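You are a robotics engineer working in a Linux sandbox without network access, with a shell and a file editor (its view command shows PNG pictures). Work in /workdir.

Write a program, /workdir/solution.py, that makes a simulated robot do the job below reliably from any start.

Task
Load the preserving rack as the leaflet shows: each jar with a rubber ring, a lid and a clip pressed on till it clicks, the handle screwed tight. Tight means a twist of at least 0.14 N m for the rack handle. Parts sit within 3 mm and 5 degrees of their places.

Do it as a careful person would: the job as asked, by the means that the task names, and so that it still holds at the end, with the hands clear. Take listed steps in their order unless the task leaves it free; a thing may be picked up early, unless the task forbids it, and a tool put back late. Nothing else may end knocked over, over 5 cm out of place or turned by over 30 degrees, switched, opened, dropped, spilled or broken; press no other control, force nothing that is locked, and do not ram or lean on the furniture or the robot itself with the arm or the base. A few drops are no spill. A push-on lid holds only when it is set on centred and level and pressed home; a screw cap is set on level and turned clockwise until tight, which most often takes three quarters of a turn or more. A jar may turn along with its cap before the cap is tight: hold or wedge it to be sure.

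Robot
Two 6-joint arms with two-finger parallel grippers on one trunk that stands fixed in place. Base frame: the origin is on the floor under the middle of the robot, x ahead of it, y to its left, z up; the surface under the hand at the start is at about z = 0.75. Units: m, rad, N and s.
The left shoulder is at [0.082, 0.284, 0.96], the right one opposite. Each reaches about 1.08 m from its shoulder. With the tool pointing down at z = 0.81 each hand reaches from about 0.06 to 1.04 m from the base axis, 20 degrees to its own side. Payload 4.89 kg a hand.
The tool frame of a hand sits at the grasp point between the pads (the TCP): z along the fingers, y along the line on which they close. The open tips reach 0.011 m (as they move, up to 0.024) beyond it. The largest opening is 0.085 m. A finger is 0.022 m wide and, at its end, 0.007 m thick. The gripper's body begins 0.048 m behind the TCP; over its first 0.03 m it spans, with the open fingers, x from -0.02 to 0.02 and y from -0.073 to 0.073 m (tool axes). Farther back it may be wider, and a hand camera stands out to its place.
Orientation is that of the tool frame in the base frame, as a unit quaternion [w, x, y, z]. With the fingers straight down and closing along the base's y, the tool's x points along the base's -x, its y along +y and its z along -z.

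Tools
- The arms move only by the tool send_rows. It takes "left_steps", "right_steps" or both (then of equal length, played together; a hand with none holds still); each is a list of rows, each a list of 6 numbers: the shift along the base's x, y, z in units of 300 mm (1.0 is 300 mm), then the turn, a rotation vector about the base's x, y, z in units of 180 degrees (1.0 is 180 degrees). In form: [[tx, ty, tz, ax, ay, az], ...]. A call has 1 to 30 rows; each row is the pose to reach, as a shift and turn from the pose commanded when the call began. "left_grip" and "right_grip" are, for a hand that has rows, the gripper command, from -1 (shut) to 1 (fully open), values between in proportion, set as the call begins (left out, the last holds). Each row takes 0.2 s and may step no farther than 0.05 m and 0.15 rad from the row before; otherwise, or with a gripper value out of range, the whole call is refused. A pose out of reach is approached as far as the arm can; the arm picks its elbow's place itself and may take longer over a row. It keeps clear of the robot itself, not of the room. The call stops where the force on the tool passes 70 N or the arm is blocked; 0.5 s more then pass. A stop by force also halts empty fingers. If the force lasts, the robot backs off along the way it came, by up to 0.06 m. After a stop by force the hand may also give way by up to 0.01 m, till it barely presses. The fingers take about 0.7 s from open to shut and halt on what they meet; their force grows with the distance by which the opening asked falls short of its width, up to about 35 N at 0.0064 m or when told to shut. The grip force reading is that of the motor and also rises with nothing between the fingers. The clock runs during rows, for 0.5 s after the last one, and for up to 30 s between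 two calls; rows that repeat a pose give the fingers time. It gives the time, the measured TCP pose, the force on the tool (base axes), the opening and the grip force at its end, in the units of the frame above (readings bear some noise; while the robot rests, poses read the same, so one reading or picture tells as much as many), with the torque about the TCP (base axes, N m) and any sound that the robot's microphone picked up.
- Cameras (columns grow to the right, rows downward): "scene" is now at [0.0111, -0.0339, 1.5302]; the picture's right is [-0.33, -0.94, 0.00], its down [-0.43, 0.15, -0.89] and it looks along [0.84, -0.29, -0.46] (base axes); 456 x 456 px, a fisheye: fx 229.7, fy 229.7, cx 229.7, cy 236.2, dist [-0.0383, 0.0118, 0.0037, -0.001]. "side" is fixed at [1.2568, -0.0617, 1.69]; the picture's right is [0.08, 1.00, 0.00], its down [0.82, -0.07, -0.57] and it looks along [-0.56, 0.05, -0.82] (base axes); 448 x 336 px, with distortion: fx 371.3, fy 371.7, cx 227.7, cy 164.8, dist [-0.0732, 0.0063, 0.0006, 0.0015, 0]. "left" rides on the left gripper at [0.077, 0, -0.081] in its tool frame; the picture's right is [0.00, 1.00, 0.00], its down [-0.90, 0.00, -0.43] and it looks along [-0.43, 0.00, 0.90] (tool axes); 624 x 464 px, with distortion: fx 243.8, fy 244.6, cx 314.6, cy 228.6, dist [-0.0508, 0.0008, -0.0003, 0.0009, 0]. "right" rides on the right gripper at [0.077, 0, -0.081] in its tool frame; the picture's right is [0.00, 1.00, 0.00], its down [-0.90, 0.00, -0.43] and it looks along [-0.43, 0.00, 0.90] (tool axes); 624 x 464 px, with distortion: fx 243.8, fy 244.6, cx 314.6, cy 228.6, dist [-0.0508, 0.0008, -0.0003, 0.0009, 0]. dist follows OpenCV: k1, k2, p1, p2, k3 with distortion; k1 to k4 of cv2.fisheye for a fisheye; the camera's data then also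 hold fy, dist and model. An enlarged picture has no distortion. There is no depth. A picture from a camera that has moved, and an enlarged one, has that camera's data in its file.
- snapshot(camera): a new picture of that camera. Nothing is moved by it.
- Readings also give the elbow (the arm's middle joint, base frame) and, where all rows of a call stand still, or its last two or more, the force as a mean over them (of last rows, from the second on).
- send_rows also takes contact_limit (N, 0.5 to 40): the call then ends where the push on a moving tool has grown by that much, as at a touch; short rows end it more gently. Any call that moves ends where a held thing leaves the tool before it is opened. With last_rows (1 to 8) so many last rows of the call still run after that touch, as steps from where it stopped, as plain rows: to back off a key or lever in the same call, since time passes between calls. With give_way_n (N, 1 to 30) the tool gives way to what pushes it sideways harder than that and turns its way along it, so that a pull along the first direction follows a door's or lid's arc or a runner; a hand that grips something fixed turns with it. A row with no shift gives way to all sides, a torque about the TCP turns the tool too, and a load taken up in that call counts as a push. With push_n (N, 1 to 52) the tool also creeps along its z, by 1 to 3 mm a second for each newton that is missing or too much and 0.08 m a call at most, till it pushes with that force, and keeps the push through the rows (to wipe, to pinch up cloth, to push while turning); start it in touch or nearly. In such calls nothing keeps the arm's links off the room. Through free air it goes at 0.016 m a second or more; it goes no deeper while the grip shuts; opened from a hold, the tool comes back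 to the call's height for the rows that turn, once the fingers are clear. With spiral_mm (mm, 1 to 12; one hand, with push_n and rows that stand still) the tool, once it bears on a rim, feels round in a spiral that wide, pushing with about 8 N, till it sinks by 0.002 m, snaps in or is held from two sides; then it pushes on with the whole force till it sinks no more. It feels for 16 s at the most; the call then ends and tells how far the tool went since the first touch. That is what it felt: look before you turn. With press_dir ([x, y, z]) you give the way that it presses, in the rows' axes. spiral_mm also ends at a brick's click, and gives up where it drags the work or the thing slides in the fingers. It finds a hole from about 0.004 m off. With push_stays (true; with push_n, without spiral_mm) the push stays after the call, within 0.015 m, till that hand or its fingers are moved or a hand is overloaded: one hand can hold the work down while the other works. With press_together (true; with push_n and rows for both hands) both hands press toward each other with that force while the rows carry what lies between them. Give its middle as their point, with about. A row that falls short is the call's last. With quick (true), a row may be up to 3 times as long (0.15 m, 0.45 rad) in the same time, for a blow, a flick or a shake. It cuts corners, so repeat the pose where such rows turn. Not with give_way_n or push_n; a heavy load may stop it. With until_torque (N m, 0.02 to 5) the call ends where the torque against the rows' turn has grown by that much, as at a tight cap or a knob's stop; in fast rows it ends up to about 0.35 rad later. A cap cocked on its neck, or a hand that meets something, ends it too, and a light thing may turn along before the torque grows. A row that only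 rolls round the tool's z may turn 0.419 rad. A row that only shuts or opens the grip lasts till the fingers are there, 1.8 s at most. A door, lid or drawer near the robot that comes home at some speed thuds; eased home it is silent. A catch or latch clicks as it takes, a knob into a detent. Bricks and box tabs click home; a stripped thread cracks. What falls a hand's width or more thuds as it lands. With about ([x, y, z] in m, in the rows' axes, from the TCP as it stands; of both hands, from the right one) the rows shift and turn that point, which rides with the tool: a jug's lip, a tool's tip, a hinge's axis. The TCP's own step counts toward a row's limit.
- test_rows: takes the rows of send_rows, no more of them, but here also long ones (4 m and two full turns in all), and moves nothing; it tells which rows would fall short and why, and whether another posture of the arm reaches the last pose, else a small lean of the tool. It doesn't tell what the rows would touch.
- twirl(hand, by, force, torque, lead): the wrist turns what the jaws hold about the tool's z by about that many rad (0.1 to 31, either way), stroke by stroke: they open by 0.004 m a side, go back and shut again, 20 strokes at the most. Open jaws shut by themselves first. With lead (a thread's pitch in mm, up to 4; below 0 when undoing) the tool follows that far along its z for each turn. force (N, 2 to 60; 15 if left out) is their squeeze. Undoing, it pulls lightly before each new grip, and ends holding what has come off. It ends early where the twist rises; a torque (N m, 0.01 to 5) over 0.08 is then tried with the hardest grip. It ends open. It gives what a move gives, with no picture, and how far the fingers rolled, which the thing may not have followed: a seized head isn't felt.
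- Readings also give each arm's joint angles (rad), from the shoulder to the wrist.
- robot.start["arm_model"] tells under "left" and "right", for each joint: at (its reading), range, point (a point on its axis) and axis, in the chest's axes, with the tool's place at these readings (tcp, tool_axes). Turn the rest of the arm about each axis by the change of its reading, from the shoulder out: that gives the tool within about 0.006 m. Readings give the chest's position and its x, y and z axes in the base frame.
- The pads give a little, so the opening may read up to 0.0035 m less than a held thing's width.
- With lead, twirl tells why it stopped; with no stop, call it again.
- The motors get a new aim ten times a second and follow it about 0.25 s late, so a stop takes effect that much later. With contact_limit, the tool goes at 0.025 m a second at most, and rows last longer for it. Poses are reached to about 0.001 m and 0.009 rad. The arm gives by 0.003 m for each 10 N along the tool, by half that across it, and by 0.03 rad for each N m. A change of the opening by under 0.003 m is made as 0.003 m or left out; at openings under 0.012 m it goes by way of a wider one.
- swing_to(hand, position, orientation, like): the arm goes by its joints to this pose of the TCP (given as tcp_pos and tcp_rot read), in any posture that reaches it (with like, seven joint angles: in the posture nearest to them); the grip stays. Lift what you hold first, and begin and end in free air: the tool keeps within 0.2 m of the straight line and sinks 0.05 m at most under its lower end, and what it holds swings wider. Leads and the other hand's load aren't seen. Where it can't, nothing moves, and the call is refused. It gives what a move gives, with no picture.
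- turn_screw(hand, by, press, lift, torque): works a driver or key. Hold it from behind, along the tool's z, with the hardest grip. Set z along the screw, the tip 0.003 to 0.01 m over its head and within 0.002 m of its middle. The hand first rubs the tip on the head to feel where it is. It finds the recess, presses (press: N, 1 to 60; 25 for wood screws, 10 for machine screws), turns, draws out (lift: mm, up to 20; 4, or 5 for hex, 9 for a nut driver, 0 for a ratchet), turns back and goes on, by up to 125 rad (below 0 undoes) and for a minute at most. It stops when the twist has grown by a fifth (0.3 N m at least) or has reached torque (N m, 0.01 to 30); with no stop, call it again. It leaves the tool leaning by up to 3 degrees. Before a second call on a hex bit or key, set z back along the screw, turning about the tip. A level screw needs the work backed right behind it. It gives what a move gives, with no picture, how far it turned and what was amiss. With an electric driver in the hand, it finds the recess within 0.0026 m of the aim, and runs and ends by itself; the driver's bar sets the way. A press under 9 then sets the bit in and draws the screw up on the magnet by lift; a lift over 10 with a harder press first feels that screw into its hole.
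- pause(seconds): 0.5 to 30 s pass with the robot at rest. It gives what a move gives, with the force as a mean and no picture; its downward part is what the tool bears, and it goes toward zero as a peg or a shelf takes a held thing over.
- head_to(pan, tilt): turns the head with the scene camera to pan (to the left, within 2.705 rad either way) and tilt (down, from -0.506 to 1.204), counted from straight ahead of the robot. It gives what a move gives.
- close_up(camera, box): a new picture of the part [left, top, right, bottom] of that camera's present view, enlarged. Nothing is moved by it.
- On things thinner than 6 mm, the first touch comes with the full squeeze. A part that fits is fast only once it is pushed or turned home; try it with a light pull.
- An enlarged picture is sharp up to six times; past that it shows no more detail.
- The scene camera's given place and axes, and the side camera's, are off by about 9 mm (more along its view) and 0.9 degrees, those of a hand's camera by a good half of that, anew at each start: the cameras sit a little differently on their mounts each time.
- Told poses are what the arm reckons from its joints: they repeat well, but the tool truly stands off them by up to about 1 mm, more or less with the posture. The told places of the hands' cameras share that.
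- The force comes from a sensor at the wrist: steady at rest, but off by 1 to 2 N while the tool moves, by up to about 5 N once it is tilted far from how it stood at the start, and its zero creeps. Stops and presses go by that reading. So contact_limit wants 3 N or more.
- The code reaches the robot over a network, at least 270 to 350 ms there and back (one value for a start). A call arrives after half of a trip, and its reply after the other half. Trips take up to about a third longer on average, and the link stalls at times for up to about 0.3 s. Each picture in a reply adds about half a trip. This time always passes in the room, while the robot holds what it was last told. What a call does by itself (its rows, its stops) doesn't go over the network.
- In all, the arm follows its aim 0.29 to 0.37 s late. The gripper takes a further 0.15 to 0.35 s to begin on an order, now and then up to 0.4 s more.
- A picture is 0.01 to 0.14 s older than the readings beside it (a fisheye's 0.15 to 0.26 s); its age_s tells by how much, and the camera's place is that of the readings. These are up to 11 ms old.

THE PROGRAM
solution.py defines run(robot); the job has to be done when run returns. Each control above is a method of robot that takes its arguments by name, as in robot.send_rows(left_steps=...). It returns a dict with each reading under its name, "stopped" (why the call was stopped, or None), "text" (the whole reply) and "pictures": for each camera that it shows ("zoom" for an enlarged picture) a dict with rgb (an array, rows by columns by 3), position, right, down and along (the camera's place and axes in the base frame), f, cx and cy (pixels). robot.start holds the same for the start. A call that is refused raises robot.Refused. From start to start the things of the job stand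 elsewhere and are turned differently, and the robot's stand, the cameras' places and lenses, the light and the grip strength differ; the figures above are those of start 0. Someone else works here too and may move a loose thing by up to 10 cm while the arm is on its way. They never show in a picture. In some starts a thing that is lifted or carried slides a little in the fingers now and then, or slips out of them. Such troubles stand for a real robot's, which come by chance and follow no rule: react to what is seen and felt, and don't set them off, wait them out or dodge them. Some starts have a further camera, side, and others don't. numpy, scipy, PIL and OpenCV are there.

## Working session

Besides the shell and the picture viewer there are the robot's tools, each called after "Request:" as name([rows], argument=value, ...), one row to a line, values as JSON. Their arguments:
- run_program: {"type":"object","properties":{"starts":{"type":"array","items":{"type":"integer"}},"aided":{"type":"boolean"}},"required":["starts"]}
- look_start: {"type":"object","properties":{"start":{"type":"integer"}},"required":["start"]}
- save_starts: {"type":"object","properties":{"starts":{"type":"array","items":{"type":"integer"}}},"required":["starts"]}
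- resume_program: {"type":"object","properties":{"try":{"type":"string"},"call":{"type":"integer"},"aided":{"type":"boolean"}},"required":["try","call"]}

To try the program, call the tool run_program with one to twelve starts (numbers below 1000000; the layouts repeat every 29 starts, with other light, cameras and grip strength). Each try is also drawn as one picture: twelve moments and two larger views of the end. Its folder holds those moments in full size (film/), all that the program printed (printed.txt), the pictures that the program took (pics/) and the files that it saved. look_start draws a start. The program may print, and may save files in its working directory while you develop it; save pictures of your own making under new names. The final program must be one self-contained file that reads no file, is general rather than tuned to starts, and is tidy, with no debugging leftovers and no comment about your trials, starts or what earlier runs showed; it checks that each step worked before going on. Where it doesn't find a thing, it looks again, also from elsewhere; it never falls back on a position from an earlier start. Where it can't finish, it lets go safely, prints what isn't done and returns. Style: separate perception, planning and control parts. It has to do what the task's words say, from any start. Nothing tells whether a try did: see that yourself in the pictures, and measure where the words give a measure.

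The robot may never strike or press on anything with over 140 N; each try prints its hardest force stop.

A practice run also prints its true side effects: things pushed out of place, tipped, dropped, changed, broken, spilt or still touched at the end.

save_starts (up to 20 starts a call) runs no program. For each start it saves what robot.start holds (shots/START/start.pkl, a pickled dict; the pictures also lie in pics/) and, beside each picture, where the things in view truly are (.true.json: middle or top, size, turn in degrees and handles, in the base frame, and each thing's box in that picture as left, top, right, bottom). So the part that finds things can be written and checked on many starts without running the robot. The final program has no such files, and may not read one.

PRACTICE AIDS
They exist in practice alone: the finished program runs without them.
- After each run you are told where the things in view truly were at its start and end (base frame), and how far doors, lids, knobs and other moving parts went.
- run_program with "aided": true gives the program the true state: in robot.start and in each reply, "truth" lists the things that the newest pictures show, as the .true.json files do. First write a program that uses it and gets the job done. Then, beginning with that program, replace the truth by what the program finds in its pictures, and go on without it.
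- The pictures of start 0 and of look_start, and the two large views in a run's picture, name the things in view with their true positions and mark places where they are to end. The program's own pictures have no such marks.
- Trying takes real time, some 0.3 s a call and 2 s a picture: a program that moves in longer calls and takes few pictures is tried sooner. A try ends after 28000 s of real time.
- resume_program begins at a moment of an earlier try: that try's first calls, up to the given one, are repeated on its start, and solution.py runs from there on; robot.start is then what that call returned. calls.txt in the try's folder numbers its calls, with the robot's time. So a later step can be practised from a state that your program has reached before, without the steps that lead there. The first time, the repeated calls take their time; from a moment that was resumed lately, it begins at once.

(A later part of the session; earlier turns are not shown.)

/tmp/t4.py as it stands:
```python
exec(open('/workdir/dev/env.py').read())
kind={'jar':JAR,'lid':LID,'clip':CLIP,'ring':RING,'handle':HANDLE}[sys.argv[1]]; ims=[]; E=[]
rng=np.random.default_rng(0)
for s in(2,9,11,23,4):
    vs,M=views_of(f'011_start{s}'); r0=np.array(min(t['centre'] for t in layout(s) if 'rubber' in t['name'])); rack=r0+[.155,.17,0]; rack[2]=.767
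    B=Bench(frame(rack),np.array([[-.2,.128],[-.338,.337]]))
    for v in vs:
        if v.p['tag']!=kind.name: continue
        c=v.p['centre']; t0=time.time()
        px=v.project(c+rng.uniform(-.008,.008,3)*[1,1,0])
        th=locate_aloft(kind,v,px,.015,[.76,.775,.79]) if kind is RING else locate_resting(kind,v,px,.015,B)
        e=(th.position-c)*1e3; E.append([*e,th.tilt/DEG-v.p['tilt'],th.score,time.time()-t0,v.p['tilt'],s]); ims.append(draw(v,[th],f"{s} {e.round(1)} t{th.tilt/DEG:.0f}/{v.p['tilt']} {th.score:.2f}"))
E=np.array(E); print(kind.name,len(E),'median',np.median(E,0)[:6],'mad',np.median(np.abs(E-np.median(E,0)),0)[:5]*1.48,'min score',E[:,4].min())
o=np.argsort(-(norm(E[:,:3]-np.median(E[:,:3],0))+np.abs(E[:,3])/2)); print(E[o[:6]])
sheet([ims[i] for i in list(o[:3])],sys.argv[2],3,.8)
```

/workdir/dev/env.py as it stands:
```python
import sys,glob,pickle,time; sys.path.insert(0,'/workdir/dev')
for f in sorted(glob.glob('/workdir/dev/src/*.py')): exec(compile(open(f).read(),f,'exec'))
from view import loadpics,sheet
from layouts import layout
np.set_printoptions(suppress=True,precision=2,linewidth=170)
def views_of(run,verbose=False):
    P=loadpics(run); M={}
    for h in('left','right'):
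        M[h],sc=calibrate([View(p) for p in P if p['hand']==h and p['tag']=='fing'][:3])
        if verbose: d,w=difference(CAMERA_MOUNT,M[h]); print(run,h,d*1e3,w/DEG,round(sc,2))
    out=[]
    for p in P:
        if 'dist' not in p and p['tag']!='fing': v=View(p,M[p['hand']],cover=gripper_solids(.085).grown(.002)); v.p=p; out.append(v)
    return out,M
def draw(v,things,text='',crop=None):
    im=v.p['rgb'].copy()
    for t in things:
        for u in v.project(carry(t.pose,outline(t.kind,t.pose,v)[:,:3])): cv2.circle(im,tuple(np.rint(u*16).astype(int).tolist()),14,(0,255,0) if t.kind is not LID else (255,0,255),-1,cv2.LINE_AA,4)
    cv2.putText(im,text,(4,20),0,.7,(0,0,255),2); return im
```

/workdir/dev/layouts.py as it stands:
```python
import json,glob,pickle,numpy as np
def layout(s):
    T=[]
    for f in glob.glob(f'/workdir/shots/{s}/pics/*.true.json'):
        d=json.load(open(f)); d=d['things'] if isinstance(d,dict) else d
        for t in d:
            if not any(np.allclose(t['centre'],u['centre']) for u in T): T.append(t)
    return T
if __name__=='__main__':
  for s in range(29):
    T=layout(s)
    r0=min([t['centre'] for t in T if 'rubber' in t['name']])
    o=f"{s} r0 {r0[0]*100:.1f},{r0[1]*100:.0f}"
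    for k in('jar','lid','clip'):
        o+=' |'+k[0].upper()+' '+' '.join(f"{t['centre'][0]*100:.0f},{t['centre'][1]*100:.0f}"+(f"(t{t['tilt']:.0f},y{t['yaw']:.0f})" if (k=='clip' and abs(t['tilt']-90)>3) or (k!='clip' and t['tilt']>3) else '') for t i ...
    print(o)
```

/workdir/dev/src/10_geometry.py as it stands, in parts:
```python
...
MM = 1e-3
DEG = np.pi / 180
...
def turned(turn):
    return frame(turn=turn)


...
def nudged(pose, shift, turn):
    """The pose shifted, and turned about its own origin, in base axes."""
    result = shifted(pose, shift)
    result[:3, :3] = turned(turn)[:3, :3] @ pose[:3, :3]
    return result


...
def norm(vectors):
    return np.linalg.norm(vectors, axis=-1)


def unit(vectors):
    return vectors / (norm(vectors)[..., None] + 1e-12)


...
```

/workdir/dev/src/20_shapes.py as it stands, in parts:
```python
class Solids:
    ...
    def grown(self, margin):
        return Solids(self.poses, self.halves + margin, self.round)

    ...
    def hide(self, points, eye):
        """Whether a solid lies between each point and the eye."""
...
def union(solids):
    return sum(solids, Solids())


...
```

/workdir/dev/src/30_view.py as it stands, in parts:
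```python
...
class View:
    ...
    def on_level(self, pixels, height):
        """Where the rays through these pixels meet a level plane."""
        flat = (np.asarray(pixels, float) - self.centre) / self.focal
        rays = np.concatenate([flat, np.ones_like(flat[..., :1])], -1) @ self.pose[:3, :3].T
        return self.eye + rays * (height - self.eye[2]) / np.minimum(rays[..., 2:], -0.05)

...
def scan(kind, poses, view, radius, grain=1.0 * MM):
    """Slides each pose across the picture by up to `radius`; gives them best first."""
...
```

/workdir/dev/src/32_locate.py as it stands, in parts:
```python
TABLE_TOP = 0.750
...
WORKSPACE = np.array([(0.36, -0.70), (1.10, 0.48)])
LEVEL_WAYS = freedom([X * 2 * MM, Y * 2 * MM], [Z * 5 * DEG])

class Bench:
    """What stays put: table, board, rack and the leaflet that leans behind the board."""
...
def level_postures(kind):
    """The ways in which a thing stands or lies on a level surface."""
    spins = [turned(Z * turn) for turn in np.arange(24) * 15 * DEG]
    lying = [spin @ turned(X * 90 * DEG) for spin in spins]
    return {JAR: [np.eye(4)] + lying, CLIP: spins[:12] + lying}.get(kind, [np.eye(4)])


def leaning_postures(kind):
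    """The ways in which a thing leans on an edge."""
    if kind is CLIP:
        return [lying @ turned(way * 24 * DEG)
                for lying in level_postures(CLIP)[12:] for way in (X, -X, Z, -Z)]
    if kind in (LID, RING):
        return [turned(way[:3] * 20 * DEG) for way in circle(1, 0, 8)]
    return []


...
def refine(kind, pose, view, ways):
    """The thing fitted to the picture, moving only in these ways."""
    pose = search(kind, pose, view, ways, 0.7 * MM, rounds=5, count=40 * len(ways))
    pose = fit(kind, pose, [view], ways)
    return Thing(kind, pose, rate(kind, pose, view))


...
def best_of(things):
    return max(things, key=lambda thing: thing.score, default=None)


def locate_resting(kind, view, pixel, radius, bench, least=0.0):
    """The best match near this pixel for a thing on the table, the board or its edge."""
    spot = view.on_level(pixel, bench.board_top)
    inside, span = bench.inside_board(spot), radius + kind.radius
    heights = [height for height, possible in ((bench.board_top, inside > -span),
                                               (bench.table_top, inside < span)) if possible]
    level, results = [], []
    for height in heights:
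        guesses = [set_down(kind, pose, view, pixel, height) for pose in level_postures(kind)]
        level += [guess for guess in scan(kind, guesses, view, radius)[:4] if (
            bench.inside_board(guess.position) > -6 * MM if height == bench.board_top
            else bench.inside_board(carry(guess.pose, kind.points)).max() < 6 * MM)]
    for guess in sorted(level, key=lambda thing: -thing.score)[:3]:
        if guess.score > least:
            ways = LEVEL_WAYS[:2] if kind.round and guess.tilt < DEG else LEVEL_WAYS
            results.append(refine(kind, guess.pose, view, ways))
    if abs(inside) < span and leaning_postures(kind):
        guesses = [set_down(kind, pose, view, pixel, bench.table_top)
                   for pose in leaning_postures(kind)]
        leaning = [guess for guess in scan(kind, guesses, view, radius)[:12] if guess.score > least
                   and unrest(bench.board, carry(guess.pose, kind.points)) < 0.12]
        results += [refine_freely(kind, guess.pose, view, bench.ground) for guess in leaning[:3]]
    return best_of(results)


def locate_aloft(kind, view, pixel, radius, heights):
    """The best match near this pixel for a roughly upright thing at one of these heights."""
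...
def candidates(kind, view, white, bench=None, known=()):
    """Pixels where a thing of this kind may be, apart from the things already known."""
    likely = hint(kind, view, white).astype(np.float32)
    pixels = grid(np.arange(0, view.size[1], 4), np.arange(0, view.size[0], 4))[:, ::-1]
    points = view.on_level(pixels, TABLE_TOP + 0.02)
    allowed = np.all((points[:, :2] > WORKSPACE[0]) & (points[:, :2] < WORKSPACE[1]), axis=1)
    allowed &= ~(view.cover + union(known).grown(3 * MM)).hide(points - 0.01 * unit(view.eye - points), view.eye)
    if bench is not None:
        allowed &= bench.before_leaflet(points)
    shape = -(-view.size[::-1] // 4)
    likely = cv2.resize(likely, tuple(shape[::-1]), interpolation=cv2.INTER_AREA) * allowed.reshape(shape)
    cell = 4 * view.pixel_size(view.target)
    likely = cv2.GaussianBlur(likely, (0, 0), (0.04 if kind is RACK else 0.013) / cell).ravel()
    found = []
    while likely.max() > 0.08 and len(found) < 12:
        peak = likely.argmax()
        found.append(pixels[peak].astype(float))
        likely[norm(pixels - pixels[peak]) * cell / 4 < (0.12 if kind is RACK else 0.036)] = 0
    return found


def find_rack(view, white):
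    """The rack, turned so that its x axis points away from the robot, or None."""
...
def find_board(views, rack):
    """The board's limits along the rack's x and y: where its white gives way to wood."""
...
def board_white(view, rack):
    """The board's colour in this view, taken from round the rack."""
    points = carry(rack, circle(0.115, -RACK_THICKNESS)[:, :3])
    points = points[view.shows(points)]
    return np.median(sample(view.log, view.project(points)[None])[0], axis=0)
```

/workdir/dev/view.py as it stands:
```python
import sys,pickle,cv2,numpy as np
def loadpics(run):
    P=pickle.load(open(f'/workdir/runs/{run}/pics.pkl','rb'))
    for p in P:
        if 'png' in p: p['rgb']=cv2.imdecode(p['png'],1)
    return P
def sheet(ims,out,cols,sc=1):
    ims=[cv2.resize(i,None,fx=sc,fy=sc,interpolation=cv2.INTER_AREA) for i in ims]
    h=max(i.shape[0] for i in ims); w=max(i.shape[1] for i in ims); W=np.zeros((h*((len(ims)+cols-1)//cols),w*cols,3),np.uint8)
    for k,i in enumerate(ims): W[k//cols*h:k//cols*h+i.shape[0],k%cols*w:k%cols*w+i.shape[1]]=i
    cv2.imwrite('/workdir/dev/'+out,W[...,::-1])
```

View /workdir/dev/b.png

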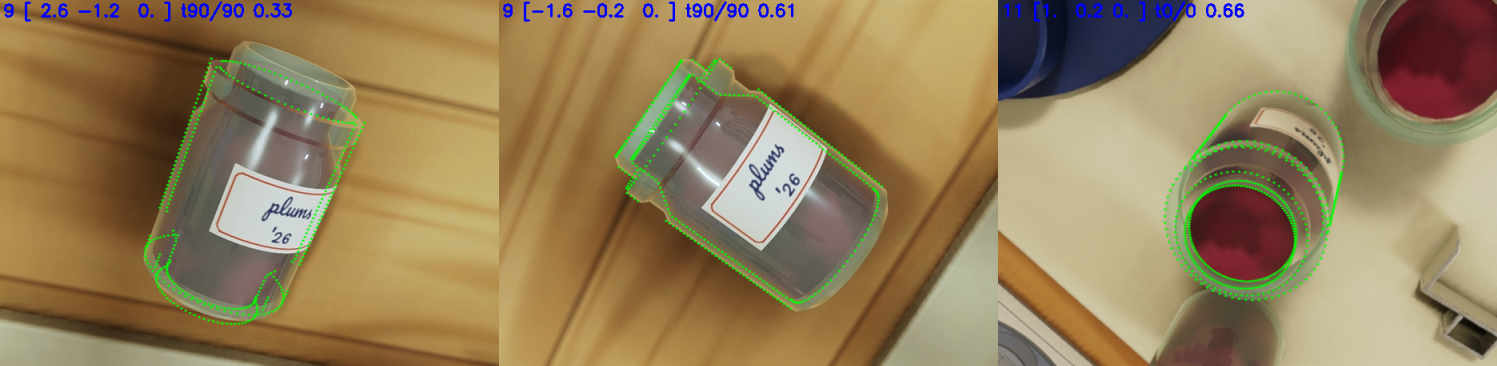

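```bash
cd /workdir && python3 - <<'E'
p='dev/src/32_locate.py'; s=open(p).read()
s=s.replace('''    spins = [turned(Z * turn) for turn in np.arange(24) * 15 * DEG]
    lying = [spin @ turned(X * 90 * DEG) for spin in spins]
    return {JAR: [np.eye(4)] + lying, CLIP: spins[:12] + lying}.get(kind, [np.eye(4)])''','''    spins = [turned(Z * turn) for turn in np.arange(36) * 10 * DEG]
    lying = [spin @ turned(X * 90 * DEG) for spin in spins]
    return {JAR: [np.eye(4)] + lying, CLIP: spins[:18] + lying}.get(kind, [np.eye(4)])''')
s=s.replace("level_postures(CLIP)[12:]","level_postures(CLIP)[18:]")
s=s.replace('''    if abs(inside) < span and leaning''','''    if kind is JAR and results and best_of(results).tilt > 45 * DEG:
        for turn in (0, np.pi):
            pose = nudged(best_of(results).pose, 0 * Z, Z * turn)
            results.append(refine(kind, scan(kind, [pose], view, 0.015)[0].pose, view, LEVEL_WAYS))
    if abs(inside) < span and leaning''')
s=s.replace("    allowed &= ~(view.cover + union(known).grown(3 * MM)).hide(points - 0.01 * unit(view.eye - points), view.eye)\n",
"    cover = view.cover + union(known).grown(4 * MM)\n    allowed &= ~cover.hide(view.on_level(pixels, TABLE_TOP), view.eye)\n")
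s+='''

def find_things(kind, view, white, bench, known):
    """Things of this kind in the view, besides those whose solids are in `known`."""
    found = []
    for pixel in candidates(kind, view, white, bench, known):
        spot = view.on_level(pixel, TABLE_TOP)[None]
        if union(thing.solids for thing in found).grown(4 * MM).hide(spot, view.eye)[0]:
            continue
        if kind is RING:
            thing = locate_aloft(kind, view, pixel, 0.03, [bench.board_top + 5 * MM])
        elif kind is HANDLE:
            thing = locate_aloft(kind, view, pixel, 0.02, [bench.board_top + 0.12])
        else:
            thing = locate_resting(kind, view, pixel, 0.035 if kind is JAR else 0.025, bench, 0.15)
        if thing and thing.score > LEAST_SCORE[kind]:
            found.append(thing)
    return found
'''
s=s.replace("LEVEL_WAYS = ","LEAST_SCORE = {JAR: 0.1, LID: 0.1, RING: 0.1, CLIP: 0.1, HANDLE: 0.1, RACK: 0.1}\nLEVEL_WAYS = ")
open(p,'w').write(s)
E
cat > /tmp/t8.py <<'E'
exec(open('/workdir/dev/env.py').read())
tag=sys.argv[1]; R={}; TT={}
for s in map(int,sys.argv[2:]):
    vs,M=views_of(f'010_start{s}'); T=layout(s); A=[v for v in vs if v.p['tag']=='all']
    rack=find_rack(A[1],(0,0,0)); sides=find_board(A,rack.pose); B=Bench(rack.pose,sides); W=board_white(A[1],rack.pose)
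    print(s,round(rack.score,2),rack.position*1e3,round(np.arctan2(rack.pose[1,0],rack.pose[0,0])/DEG,1),sides.ravel()*1e3)
    T.append(dict(name='x handle',centre=rack.position+[-.155,0,.115]))
    known=[rack.solids]
    for kind in(LID,RING,HANDLE,JAR,CLIP):
        tr=np.array([t['centre'] for t in T if t['name'].split()[1]==kind.name]); best=np.zeros(len(tr)); t0=time.time(); new=[]
        for v in vs:
            if v.p['tag']!=tag: continue
            for th in find_things(kind,v,W,B,known):
                d=norm(tr-th.position); k=d.argmin()
                if d[k]<.013: best[k]=max(best[k],th.score); new.append(th.solids); R.setdefault((kind.name,'err'),[]).append(-d[k]*1e3)
                else: R.setdefault((kind.name,'false'),[]).append(-th.score); 
                if d[k]>=.013 and th.score>.33: print('  false',kind.name,th.position*1e3,round(th.score,2),round(d[k]*1e3),round(th.tilt/DEG))
        known+=new; R.setdefault((kind.name,'true'),[]).extend(best); TT[kind.name]=TT.get(kind.name,0)+time.time()-t0
        if best.min()<.25: print('  miss',kind.name,tr[best<.25]*1e3)
for k in sorted(R): print(k,len(R[k]),np.abs(np.sort(R[k])[:8]))
print({k:round(t/len(sys.argv[2:]),1) for k,t in TT.items()})
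E
export OMP_NUM_THREADS=1; python3 /tmp/t8.py all 1 2 4 5 9 11 20 23 & python3 /tmp/t4.py jar b.png > /tmp/o2; wait; cat /tmp/o2
```

```text
1 0.88 [828.84 -79.39 767.  ] -0.1 [-201.  130. -341.  339.]
  false lid [ 691.07 -442.57  756.5 ] 0.58 60 0
  false lid [ 650.23 -443.42  756.5 ] 0.55 60 0
  false lid [851.95  67.05 768.5 ] 0.76 402 0
  false lid [766.23  54.54 768.5 ] 0.37 396 0
  false lid [860.23  63.72 768.5 ] 0.46 400 0
  false lid [979.5  468.63 756.5 ] 0.48 817 0
  false lid [945.29  59.66 774.73] 0.57 410 22
  false ring [653.67 -51.62 755.99] 0.33 200 37
  false handle [ 879.63 -494.79  873.55] 0.33 464 22
  false handle [671.3  -74.75 868.97] 0.79 14 11
  false handle [671.26 -74.72 868.71] 0.79 14 11
  miss handle [[673.84 -79.39 882.  ]]
  false jar [929.32  90.29 789.  ] 0.62 21 90
  false jar [856.4  91.6 789. ] 0.51 27 90
  false jar [779.13  92.59 789.  ] 0.44 29 90
  false jar [345.96 -77.97 777.  ] 0.86 358 90
  false jar [ 347.6  -150.62  777.  ] 0.48 417 90
  false clip [1024.12 -700.11  770.4 ] 0.43 804 0
  false clip [ 381.25 -248.78  757.  ] 0.39 338 90
  false clip [ 725.1  -413.55  782.4 ] 0.45 421 0
  false clip [ 792.87 -413.83  782.4 ] 0.43 444 0
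  false clip [ 728.35 -577.22  770.4 ] 0.48 581 0
  false clip [ 651.6  -698.86  770.4 ] 0.34 693 0
  false clip [337.02 -84.75 757.  ] 0.86 291 90
  false clip [626.83 -66.65 782.4 ] 0.4 63 0
  false clip [373.58   5.72 757.  ] 0.44 244 90
  false clip [856.14 264.07 770.4 ] 0.43 44 0
  false clip [596.36 233.31 770.4 ] 0.45 241 0
2 0.89 [ 830.02 -129.48  767.  ] -0.1 [-201.  129. -340.  339.]
  false lid [855.47  76.31 768.5 ] 0.73 394 0
  false lid [ 667.86 -222.88  768.5 ] 0.77 149 0
  false lid [946.24  75.37 771.78] 0.92 470 18
  false lid [850.41  59.35 768.5 ] 0.61 380 0
  false lid [757.82  61.   768.5 ] 0.5 309 0
  false lid [855.85  -3.61 768.5 ] 0.6 354 0
  false lid [948.5   -1.74 771.33] 0.77 412 18
  miss lid [[ 536. -154.  756.]
 [ 755. -385.  768.]
 [ 794. -465.  768.]]
  false ring [ 654.04 -119.74  753.03] 0.37 182 49
  false handle [ 878.69 -529.55  878.17] 0.34 449 20
  false jar [ 676.85 -270.68  789.  ] 0.34 58 90
  false jar [753.95  57.37 804.  ] 0.37 28 0
  false clip [ 848.85 -475.83  770.4 ] 0.53 513 0
  false clip [ 734.27 -475.74  770.4 ] 0.44 472 0
  false clip [ 888.56 -475.9   770.4 ] 0.55 532 0
  false clip [ 662.69 -475.62  770.4 ] 0.4 459 0
  false clip [ 663.83 -475.06  782.4 ] 0.41 459 0
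  false clip [ 829.5  -498.1   769.47] 0.37 525 102
  false clip [ 916.66 -475.2   782.4 ] 0.48 547 0
  false clip [373.82 -54.13 757.  ] 0.42 245 90
  false clip [ 357.5  -106.14  757.  ] 0.42 273 90
  false clip [ 700.13 -109.74  769.  ] 0.39 124 90
  false clip [374.54 -47.8  757.  ] 0.38 243 90
  false clip [626.48 -67.13 770.4 ] 0.36 50 0
  false clip [627.12  37.33 770.4 ] 0.42 58 0
  false clip [959.47 377.91 770.4 ] 0.4 180 0
  false clip [920.35 215.56 770.4 ] 0.4 38 0
  false clip [857.43 237.92 770.36] 0.33 35 108
4 0.89 [879.34 -79.29 767.  ] -0.1 [-201.  129. -343.  339.]
  false lid [820.48  55.54 768.5 ] 0.35 239 0
  false lid [915.62  94.31 768.5 ] 0.74 317 0
  false lid [1000.68   60.35  774.1 ] 0.54 349 21
  false handle [ 878.64 -649.29  881.01] 0.66 591 27
  false handle [724.53 -73.   865.33] 0.74 18 11
  false handle [724.54 -72.97 865.21] 0.74 18 11
  false handle [724.53 -72.96 865.15] 0.74 18 11
  miss handle [[724.34 -79.29 882.  ]]
  false jar [ 398.21 -330.42  777.  ] 0.66 439 90
  false jar [ 397.74 -329.43  777.  ] 0.63 439 90
  false jar [397.75 -86.13 777.  ] 0.53 258 90
  false jar [ 396.29 -163.08  777.  ] 0.36 307 90
  false jar [398.35 -47.98 777.  ] 0.48 239 90
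  false jar [395.76 111.76 777.  ] 0.54 228 90
  false clip [ 390.58 -331.15  757.  ] 0.36 642 90
  false clip [ 959.96 -415.36  782.4 ] 0.55 585 0
  false clip [ 390.34 -330.21  757.  ] 0.37 642 90
  false clip [1045.12 -705.66  770.4 ] 0.46 885 0
  false clip [ 729.75 -414.96  782.4 ] 0.42 600 0
  false clip [ 947.11 -415.43  782.4 ] 0.53 584 0
  false clip [1032.12 -696.03  770.4 ] 0.35 874 0
  false clip [ 711.78 -414.83  782.4 ] 0.44 605 0
  false clip [369.85 -91.59 757.  ] 0.74 458 90
  false clip [371.98 -91.69 757.  ] 0.69 456 90
  false clip [750.11 -72.87 782.4 ] 0.37 273 0
  false clip [391.45 -14.51 757.  ] 0.54 389 90
  false clip [389.6   38.48 757.  ] 0.44 358 90
  false clip [1082.74  459.78  770.4 ] 0.54 282 0
  false clip [377.25 113.44 757.  ] 0.66 334 90
5 0.88 [879.34 -30.94 767.  ] -0.1 [-201.  129. -368.  341.]
  false lid [917.13 114.43 768.5 ] 0.35 399 0
  false lid [816.81 125.09 768.5 ] 0.72 345 0
  false ring [723.85  14.97 749.11] 0.34 216 40
  false handle [698.25 -30.52 872.96] 0.35 28 0
  false jar [ 399.02 -320.16  777.  ] 0.43 404 90
  false jar [ 399.03 -250.6   777.  ] 0.78 352 90
  false jar [ 648.26 -683.27  777.  ] 0.42 681 90
  false jar [ 399.09 -320.44  777.  ] 0.43 404 90
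  false jar [ 559.62 -685.09  777.  ] 0.45 689 90
  false jar [ 479.08 -685.29  777.  ] 0.56 704 90
  false jar [398.09 -82.17 777.  ] 0.54 263 90
  false jar [396.3  -41.99 777.  ] 0.41 255 90
  false jar [ 378.76 -142.77  777.  ] 0.36 304 90
  false jar [395.45 112.77 777.  ] 0.65 278 90
  false jar [397.82 135.15 777.  ] 0.45 286 90
  false jar [396.08 169.06 777.  ] 0.41 305 90
  false clip [ 580.13 -690.74  770.4 ] 0.33 933 0
  false clip [1048.94 -669.2   770.4 ] 0.59 917 0
  false clip [ 391.05 -296.57  757.  ] 0.37 659 90
  false clip [1021.22 -651.6   770.4 ] 0.52 893 0
  false clip [ 675.42 -680.81  770.4 ] 0.56 905 0
  false clip [ 375.63 -341.42  757.  ] 0.5 703 90
  false clip [ 379.42 -125.34  770.4 ] 0.36 545 0
  false clip [380.66  -7.68 757.  ] 0.5 480 90
  false clip [ 379.58 -125.33  770.4 ] 0.35 545 0
  false clip [ 868.27 -400.37  782.4 ] 0.38 619 0
  false clip [410.25 -54.71 770.4 ] 0.35 478 0
  false clip [410.3  -54.73 770.4 ] 0.35 478 0
  false clip [363.28 -86.93 757.  ] 0.48 536 90
  false clip [ 674.54 -323.9   782.4 ] 0.57 554 0
  false clip [381.79 114.73 757.  ] 0.67 411 90
  false clip [959.52 308.81 782.4 ] 0.37 32 0
  false clip [381.71 114.61 757.  ] 0.67 411 90
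  false clip [860.4  309.99 780.32] 0.36 36 103
  false clip [372.07 171.42 757.  ] 0.48 398 90
  false clip [674.99  29.24 782.4 ] 0.57 227 0
  false clip [389.4  65.7 757. ] 0.4 429 90
  false clip [1037.5   196.53  773.05] 0.51 137 88
  miss clip [[805. 215. 782.]
 [938. 290. 769.]]
9 0.89 [ 828.24 -180.23  767.  ] -0.0 [-201.  130. -360.  342.]
  false lid [854.12  16.2  768.5 ] 0.36 462 0
  false lid [758.03   2.23 768.5 ] 0.67 437 0
  false lid [761.85  -0.2  768.5 ] 0.51 435 0
  false lid [848.58   2.16 768.5 ] 0.68 447 0
  miss lid [[ 832. -513.  768.]]
  false ring [ 649.32 -187.02  756.07] 0.36 166 35
  false handle [ 880.63 -566.73  877.77] 0.34 439 23
  false jar [943.39 -12.91 789.  ] 0.5 19 90
  false jar [844.9  -26.73 789.  ] 0.55 21 90
  false jar [765.12 -25.86 789.  ] 0.44 21 90
  false jar [851.39 124.25 789.  ] 0.35 141 90
  false jar [918.09 125.63 789.  ] 0.41 134 90
  false clip [ 764.95 -522.33  782.4 ] 0.34 453 0
  false clip [ 663.45 -522.52  782.4 ] 0.46 438 0
  false clip [ 959.85 -493.46  773.2 ] 0.36 515 142
  false clip [ 664.38 -179.37  769.  ] 0.4 96 90
  false clip [ 343.4  -135.42  757.  ] 0.46 307 90
  false clip [615.27  46.27 770.4 ] 0.38 135 0
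  false clip [859.74 156.31 782.4 ] 0.53 27 0
  false clip [819.97 155.87 782.4 ] 0.51 51 0
  false clip [859.71 156.81 782.4 ] 0.53 28 0
  false clip [959.21 361.41 770.4 ] 0.46 238 0
  false clip [905.4  155.85 782.4 ] 0.57 49 0
  false clip [986.63  60.49 773.83] 0.43 69 74
  miss clip [[864. 133. 769.]]
11 0.88 [878.65 -80.21 767.  ] -0.1 [-201.  130. -368.  340.]
  false lid [909.03  68.76 768.5 ] 0.74 418 0
  false lid [817.87  68.92 768.5 ] 0.75 423 0
  false ring [727.68 -49.33 738.67] 0.35 203 22
  false handle [724.68 -75.25 869.79] 0.78 13 9
  false handle [724.69 -75.25 869.8 ] 0.78 13 9
  false handle [724.69 -75.27 869.88] 0.78 13 9
  miss handle [[723.65 -80.21 882.  ]]
  false jar [ 397.43 -320.05  777.  ] 0.55 302 90
  false jar [ 397.65 -318.23  777.  ] 0.55 300 90
  false jar [ 477.85 -730.39  777.  ] 0.43 624 90
  false jar [397.4  -79.38 777.  ] 0.53 235 90
  false jar [ 397.09 -106.59  777.  ] 0.4 231 90
  false jar [862.14  55.91 804.  ] 0.35 37 0
  false jar [796.98  56.71 804.  ] 0.36 29 0
  false jar [397.36  -7.77 777.  ] 0.47 258 90
  false jar [399.11 133.71 777.  ] 0.52 345 90
  false clip [ 391.43 -283.26  757.  ] 0.49 373 90
  false clip [ 371.03 -335.95  757.  ] 0.86 424 90
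  false clip [1069.79 -706.85  770.4 ] 0.51 780 0
  false clip [ 853.12 -414.54  782.4 ] 0.52 420 0
  false clip [370.91 -84.51 757.  ] 0.59 304 90
  false clip [738.67 -69.34 769.  ] 0.4 75 90
  false clip [674.31 -60.61 782.4 ] 0.57 30 0
  false clip [674.22 -28.85 782.4 ] 0.54 19 0
  false clip [673.18 -57.95 770.4 ] 0.57 22 0
  false clip [673.3  -97.52 770.4 ] 0.59 61 0
  false clip [377.81 -34.61 770.4 ] 0.53 293 0
  false clip [676.12  -1.18 770.4 ] 0.47 37 0
  false clip [907.9 262.6 782.4] 0.46 85 0
  false clip [1002.6   436.05  770.4 ] 0.38 185 0
  false clip [391.54  63.14 757.  ] 0.39 297 90
  miss clip [[671. -37. 765.]]
20 0.86 [ 878.5  -179.67  767.  ] -0.0 [-202.  129. -366.  340.]
  false lid [813.93  45.15 768.5 ] 0.44 480 0
  false lid [1004.19   17.76  771.97] 0.53 495 20
  false lid [925.29  71.77 768.5 ] 0.68 521 0
  false lid [926.05  -7.96 768.5 ] 0.59 444 0
  false lid [734.88 121.67 768.5 ] 0.76 561 0
  false lid [821.73 -35.48 768.5 ] 0.88 400 0
  miss lid [[ 805. -435.  768.]]
  false ring [ 724.62 -189.23  740.63] 0.38 163 36
  false handle [ 723.64 -180.83  867.4 ] 0.78 15 0
  miss handle [[ 723.5  -179.67  882.  ]]
  false jar [ 396.28 -321.21  777.  ] 0.48 525 90
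  false jar [ 394.49 -278.41  777.  ] 0.74 500 90
  false jar [395.21 -83.68 777.  ] 0.53 400 90
  false jar [ 412.16 -107.1   777.  ] 0.41 399 90
  false jar [397.41 115.72 777.  ] 0.49 335 90
  false jar [982.1  -27.12 789.  ] 0.56 26 90
  false clip [ 411.27 -291.69  770.4 ] 0.34 292 0
  false clip [ 960.43 -522.13  782.4 ] 0.49 487 0
  false clip [ 371.68 -340.14  757.  ] 0.68 352 90
  false clip [ 473.95 -217.06  757.  ] 0.49 202 90
  false clip [ 828.51 -521.73  782.4 ] 0.36 419 0
  false clip [358.61 -87.65 757.  ] 0.79 306 90
  false clip [ 405.86 -128.94  770.4 ] 0.33 254 0
  false clip [ 737.04 -183.28  769.  ] 0.35 89 90
  false clip [ 405.86 -128.94  770.4 ] 0.33 254 0
  false clip [383.3  -10.13 757.  ] 0.59 305 90
  false clip [383.31  74.63 770.4 ] 0.45 350 0
  false clip [380.72  72.39 770.4 ] 0.47 350 0
  false clip [956.1  155.75 782.4 ] 0.5 23 0
  false clip [955.91 153.72 782.4 ] 0.4 22 0
  false clip [400.23 157.72 770.4 ] 0.34 394 0
  false clip [367.51 114.39 757.  ] 0.63 387 90
  false clip [1003.49  352.99  770.4 ] 0.39 216 0
  miss clip [[966. 140. 769.]]
23 0.89 [831.03 -29.74 767.  ] -0.2 [-202.  130. -341.  339.]
  false lid [851.43 125.05 768.5 ] 0.78 275 0
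  false lid [760.2  125.05 768.5 ] 0.77 197 0
  false lid [943.07 118.53 775.35] 0.56 357 24
  false lid [766.27 123.04 768.5 ] 0.47 201 0
  false lid [848.73 120.3  768.5 ] 0.53 270 0
  false ring [1061.94 -742.16  771.72] 0.71 562 48
  false ring [657.79  19.86 744.65] 0.35 222 26
  false handle [674.23 -25.28 868.61] 0.73 14 0
  false handle [674.21 -25.19 868.37] 0.73 14 0
  false handle [674.17 -25.12 868.15] 0.73 15 0
  false handle [674.24 -25.3  868.67] 0.73 14 0
  miss handle [[676.03 -29.74 882.  ]]
  false jar [ 459.7  -684.68  777.  ] 0.56 872 90
  false jar [ 542.42 -685.48  777.  ] 0.56 848 90
  false jar [ 621.25 -684.41  777.  ] 0.5 831 90
  false jar [ 348.21 -112.85  777.  ] 0.68 382 90
  false jar [606.89  28.75 777.  ] 0.46 184 90
  false clip [1027.59 -680.71  770.4 ] 0.61 876 0
  false clip [ 980.6  -645.31  770.4 ] 0.38 823 0
  false clip [ 624.67 -679.37  770.4 ] 0.44 770 0
  false clip [ 624.63 -666.33  770.4 ] 0.38 757 0
  false clip [ 794.47 -378.09  774.2 ] 0.41 503 80
  false clip [652.81   0.41 782.4 ] 0.39 101 0
  false clip [628.8   55.39 770.4 ] 0.53 40 0
  false clip [ 625.92 -329.93  770.4 ] 0.4 421 0
  false clip [ 823.46 -407.38  770.4 ] 0.41 541 0
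  false clip [ 341.99 -119.75  757.  ] 0.43 343 90
  false clip [727.32 -12.29 782.4 ] 0.51 155 0
  false clip [816.68 310.76 776.64] 0.35 34 103
  false clip [940.88 498.37 757.  ] 0.66 237 90
  false clip [550.91 243.75 770.4 ] 0.46 165 0
('clip', 'err') 30 [10.57  7.81  7.57  7.38  7.34  5.59  4.55  4.02]
('clip', 'false') 194 [0.86 0.86 0.79 0.74 0.69 0.68 0.67 0.67]
('clip', 'true') 32 [0.   0.   0.   0.   0.   0.28 0.36 0.37]
('handle', 'err') 4 [11.64 10.81 10.38 10.01]
('handle', 'false') 42 [0.79 0.79 0.78 0.78 0.78 0.78 0.74 0.74]
('handle', 'true') 8 [0.   0.   0.   0.   0.   0.69 0.83 0.85]
('jar', 'err') 42 [3.94 3.4  2.98 2.72 2.64 2.63 2.61 2.58]
('jar', 'false') 54 [0.86 0.78 0.74 0.68 0.66 0.65 0.63 0.62]
('jar', 'true') 32 [0.5  0.55 0.57 0.58 0.59 0.61 0.62 0.65]
('lid', 'err') 72 [10.89  9.82  9.08  8.93  8.91  8.9   8.83  8.83]
('lid', 'false') 48 [0.92 0.88 0.78 0.77 0.77 0.77 0.76 0.76]
('lid', 'true') 32 [0.   0.   0.   0.   0.   0.65 0.71 0.78]
('ring', 'err') 64 [10.38 10.23 10.09  9.95  9.78  9.65  9.64  9.62]
('ring', 'false') 33 [0.71 0.38 0.37 0.36 0.35 0.35 0.34 0.33]
('ring', 'true') 32 [0.77 0.81 0.82 0.84 0.84 0.84 0.85 0.85]
{'lid': 1.0, 'ring': 2.2, 'handle': 1.5, 'jar': 3.4, 'clip': 10.7}
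jar 40 median [ 0.2  -0.43  0.    0.    0.65  0.21] mad [0.39 0.32 0.   0.   0.07] min score 0.4774686855054136
[[-1.63 -0.18  0.    0.    0.61  0.26 90.    9.  ]
 [-1.61 -0.56  0.    0.    0.56  0.24 90.    9.  ]
 [ 0.95  0.15  0.    0.    0.66  0.19  0.   11.  ]
 [ 0.71  0.33  0.    0.    0.77  0.24  0.    2.  ]
 [ 0.43  0.45  0.    0.    0.71  0.25  0.    2.  ]
 [-0.23 -1.14  0.    0.    0.67  0.18  0.    4.  ]]
```

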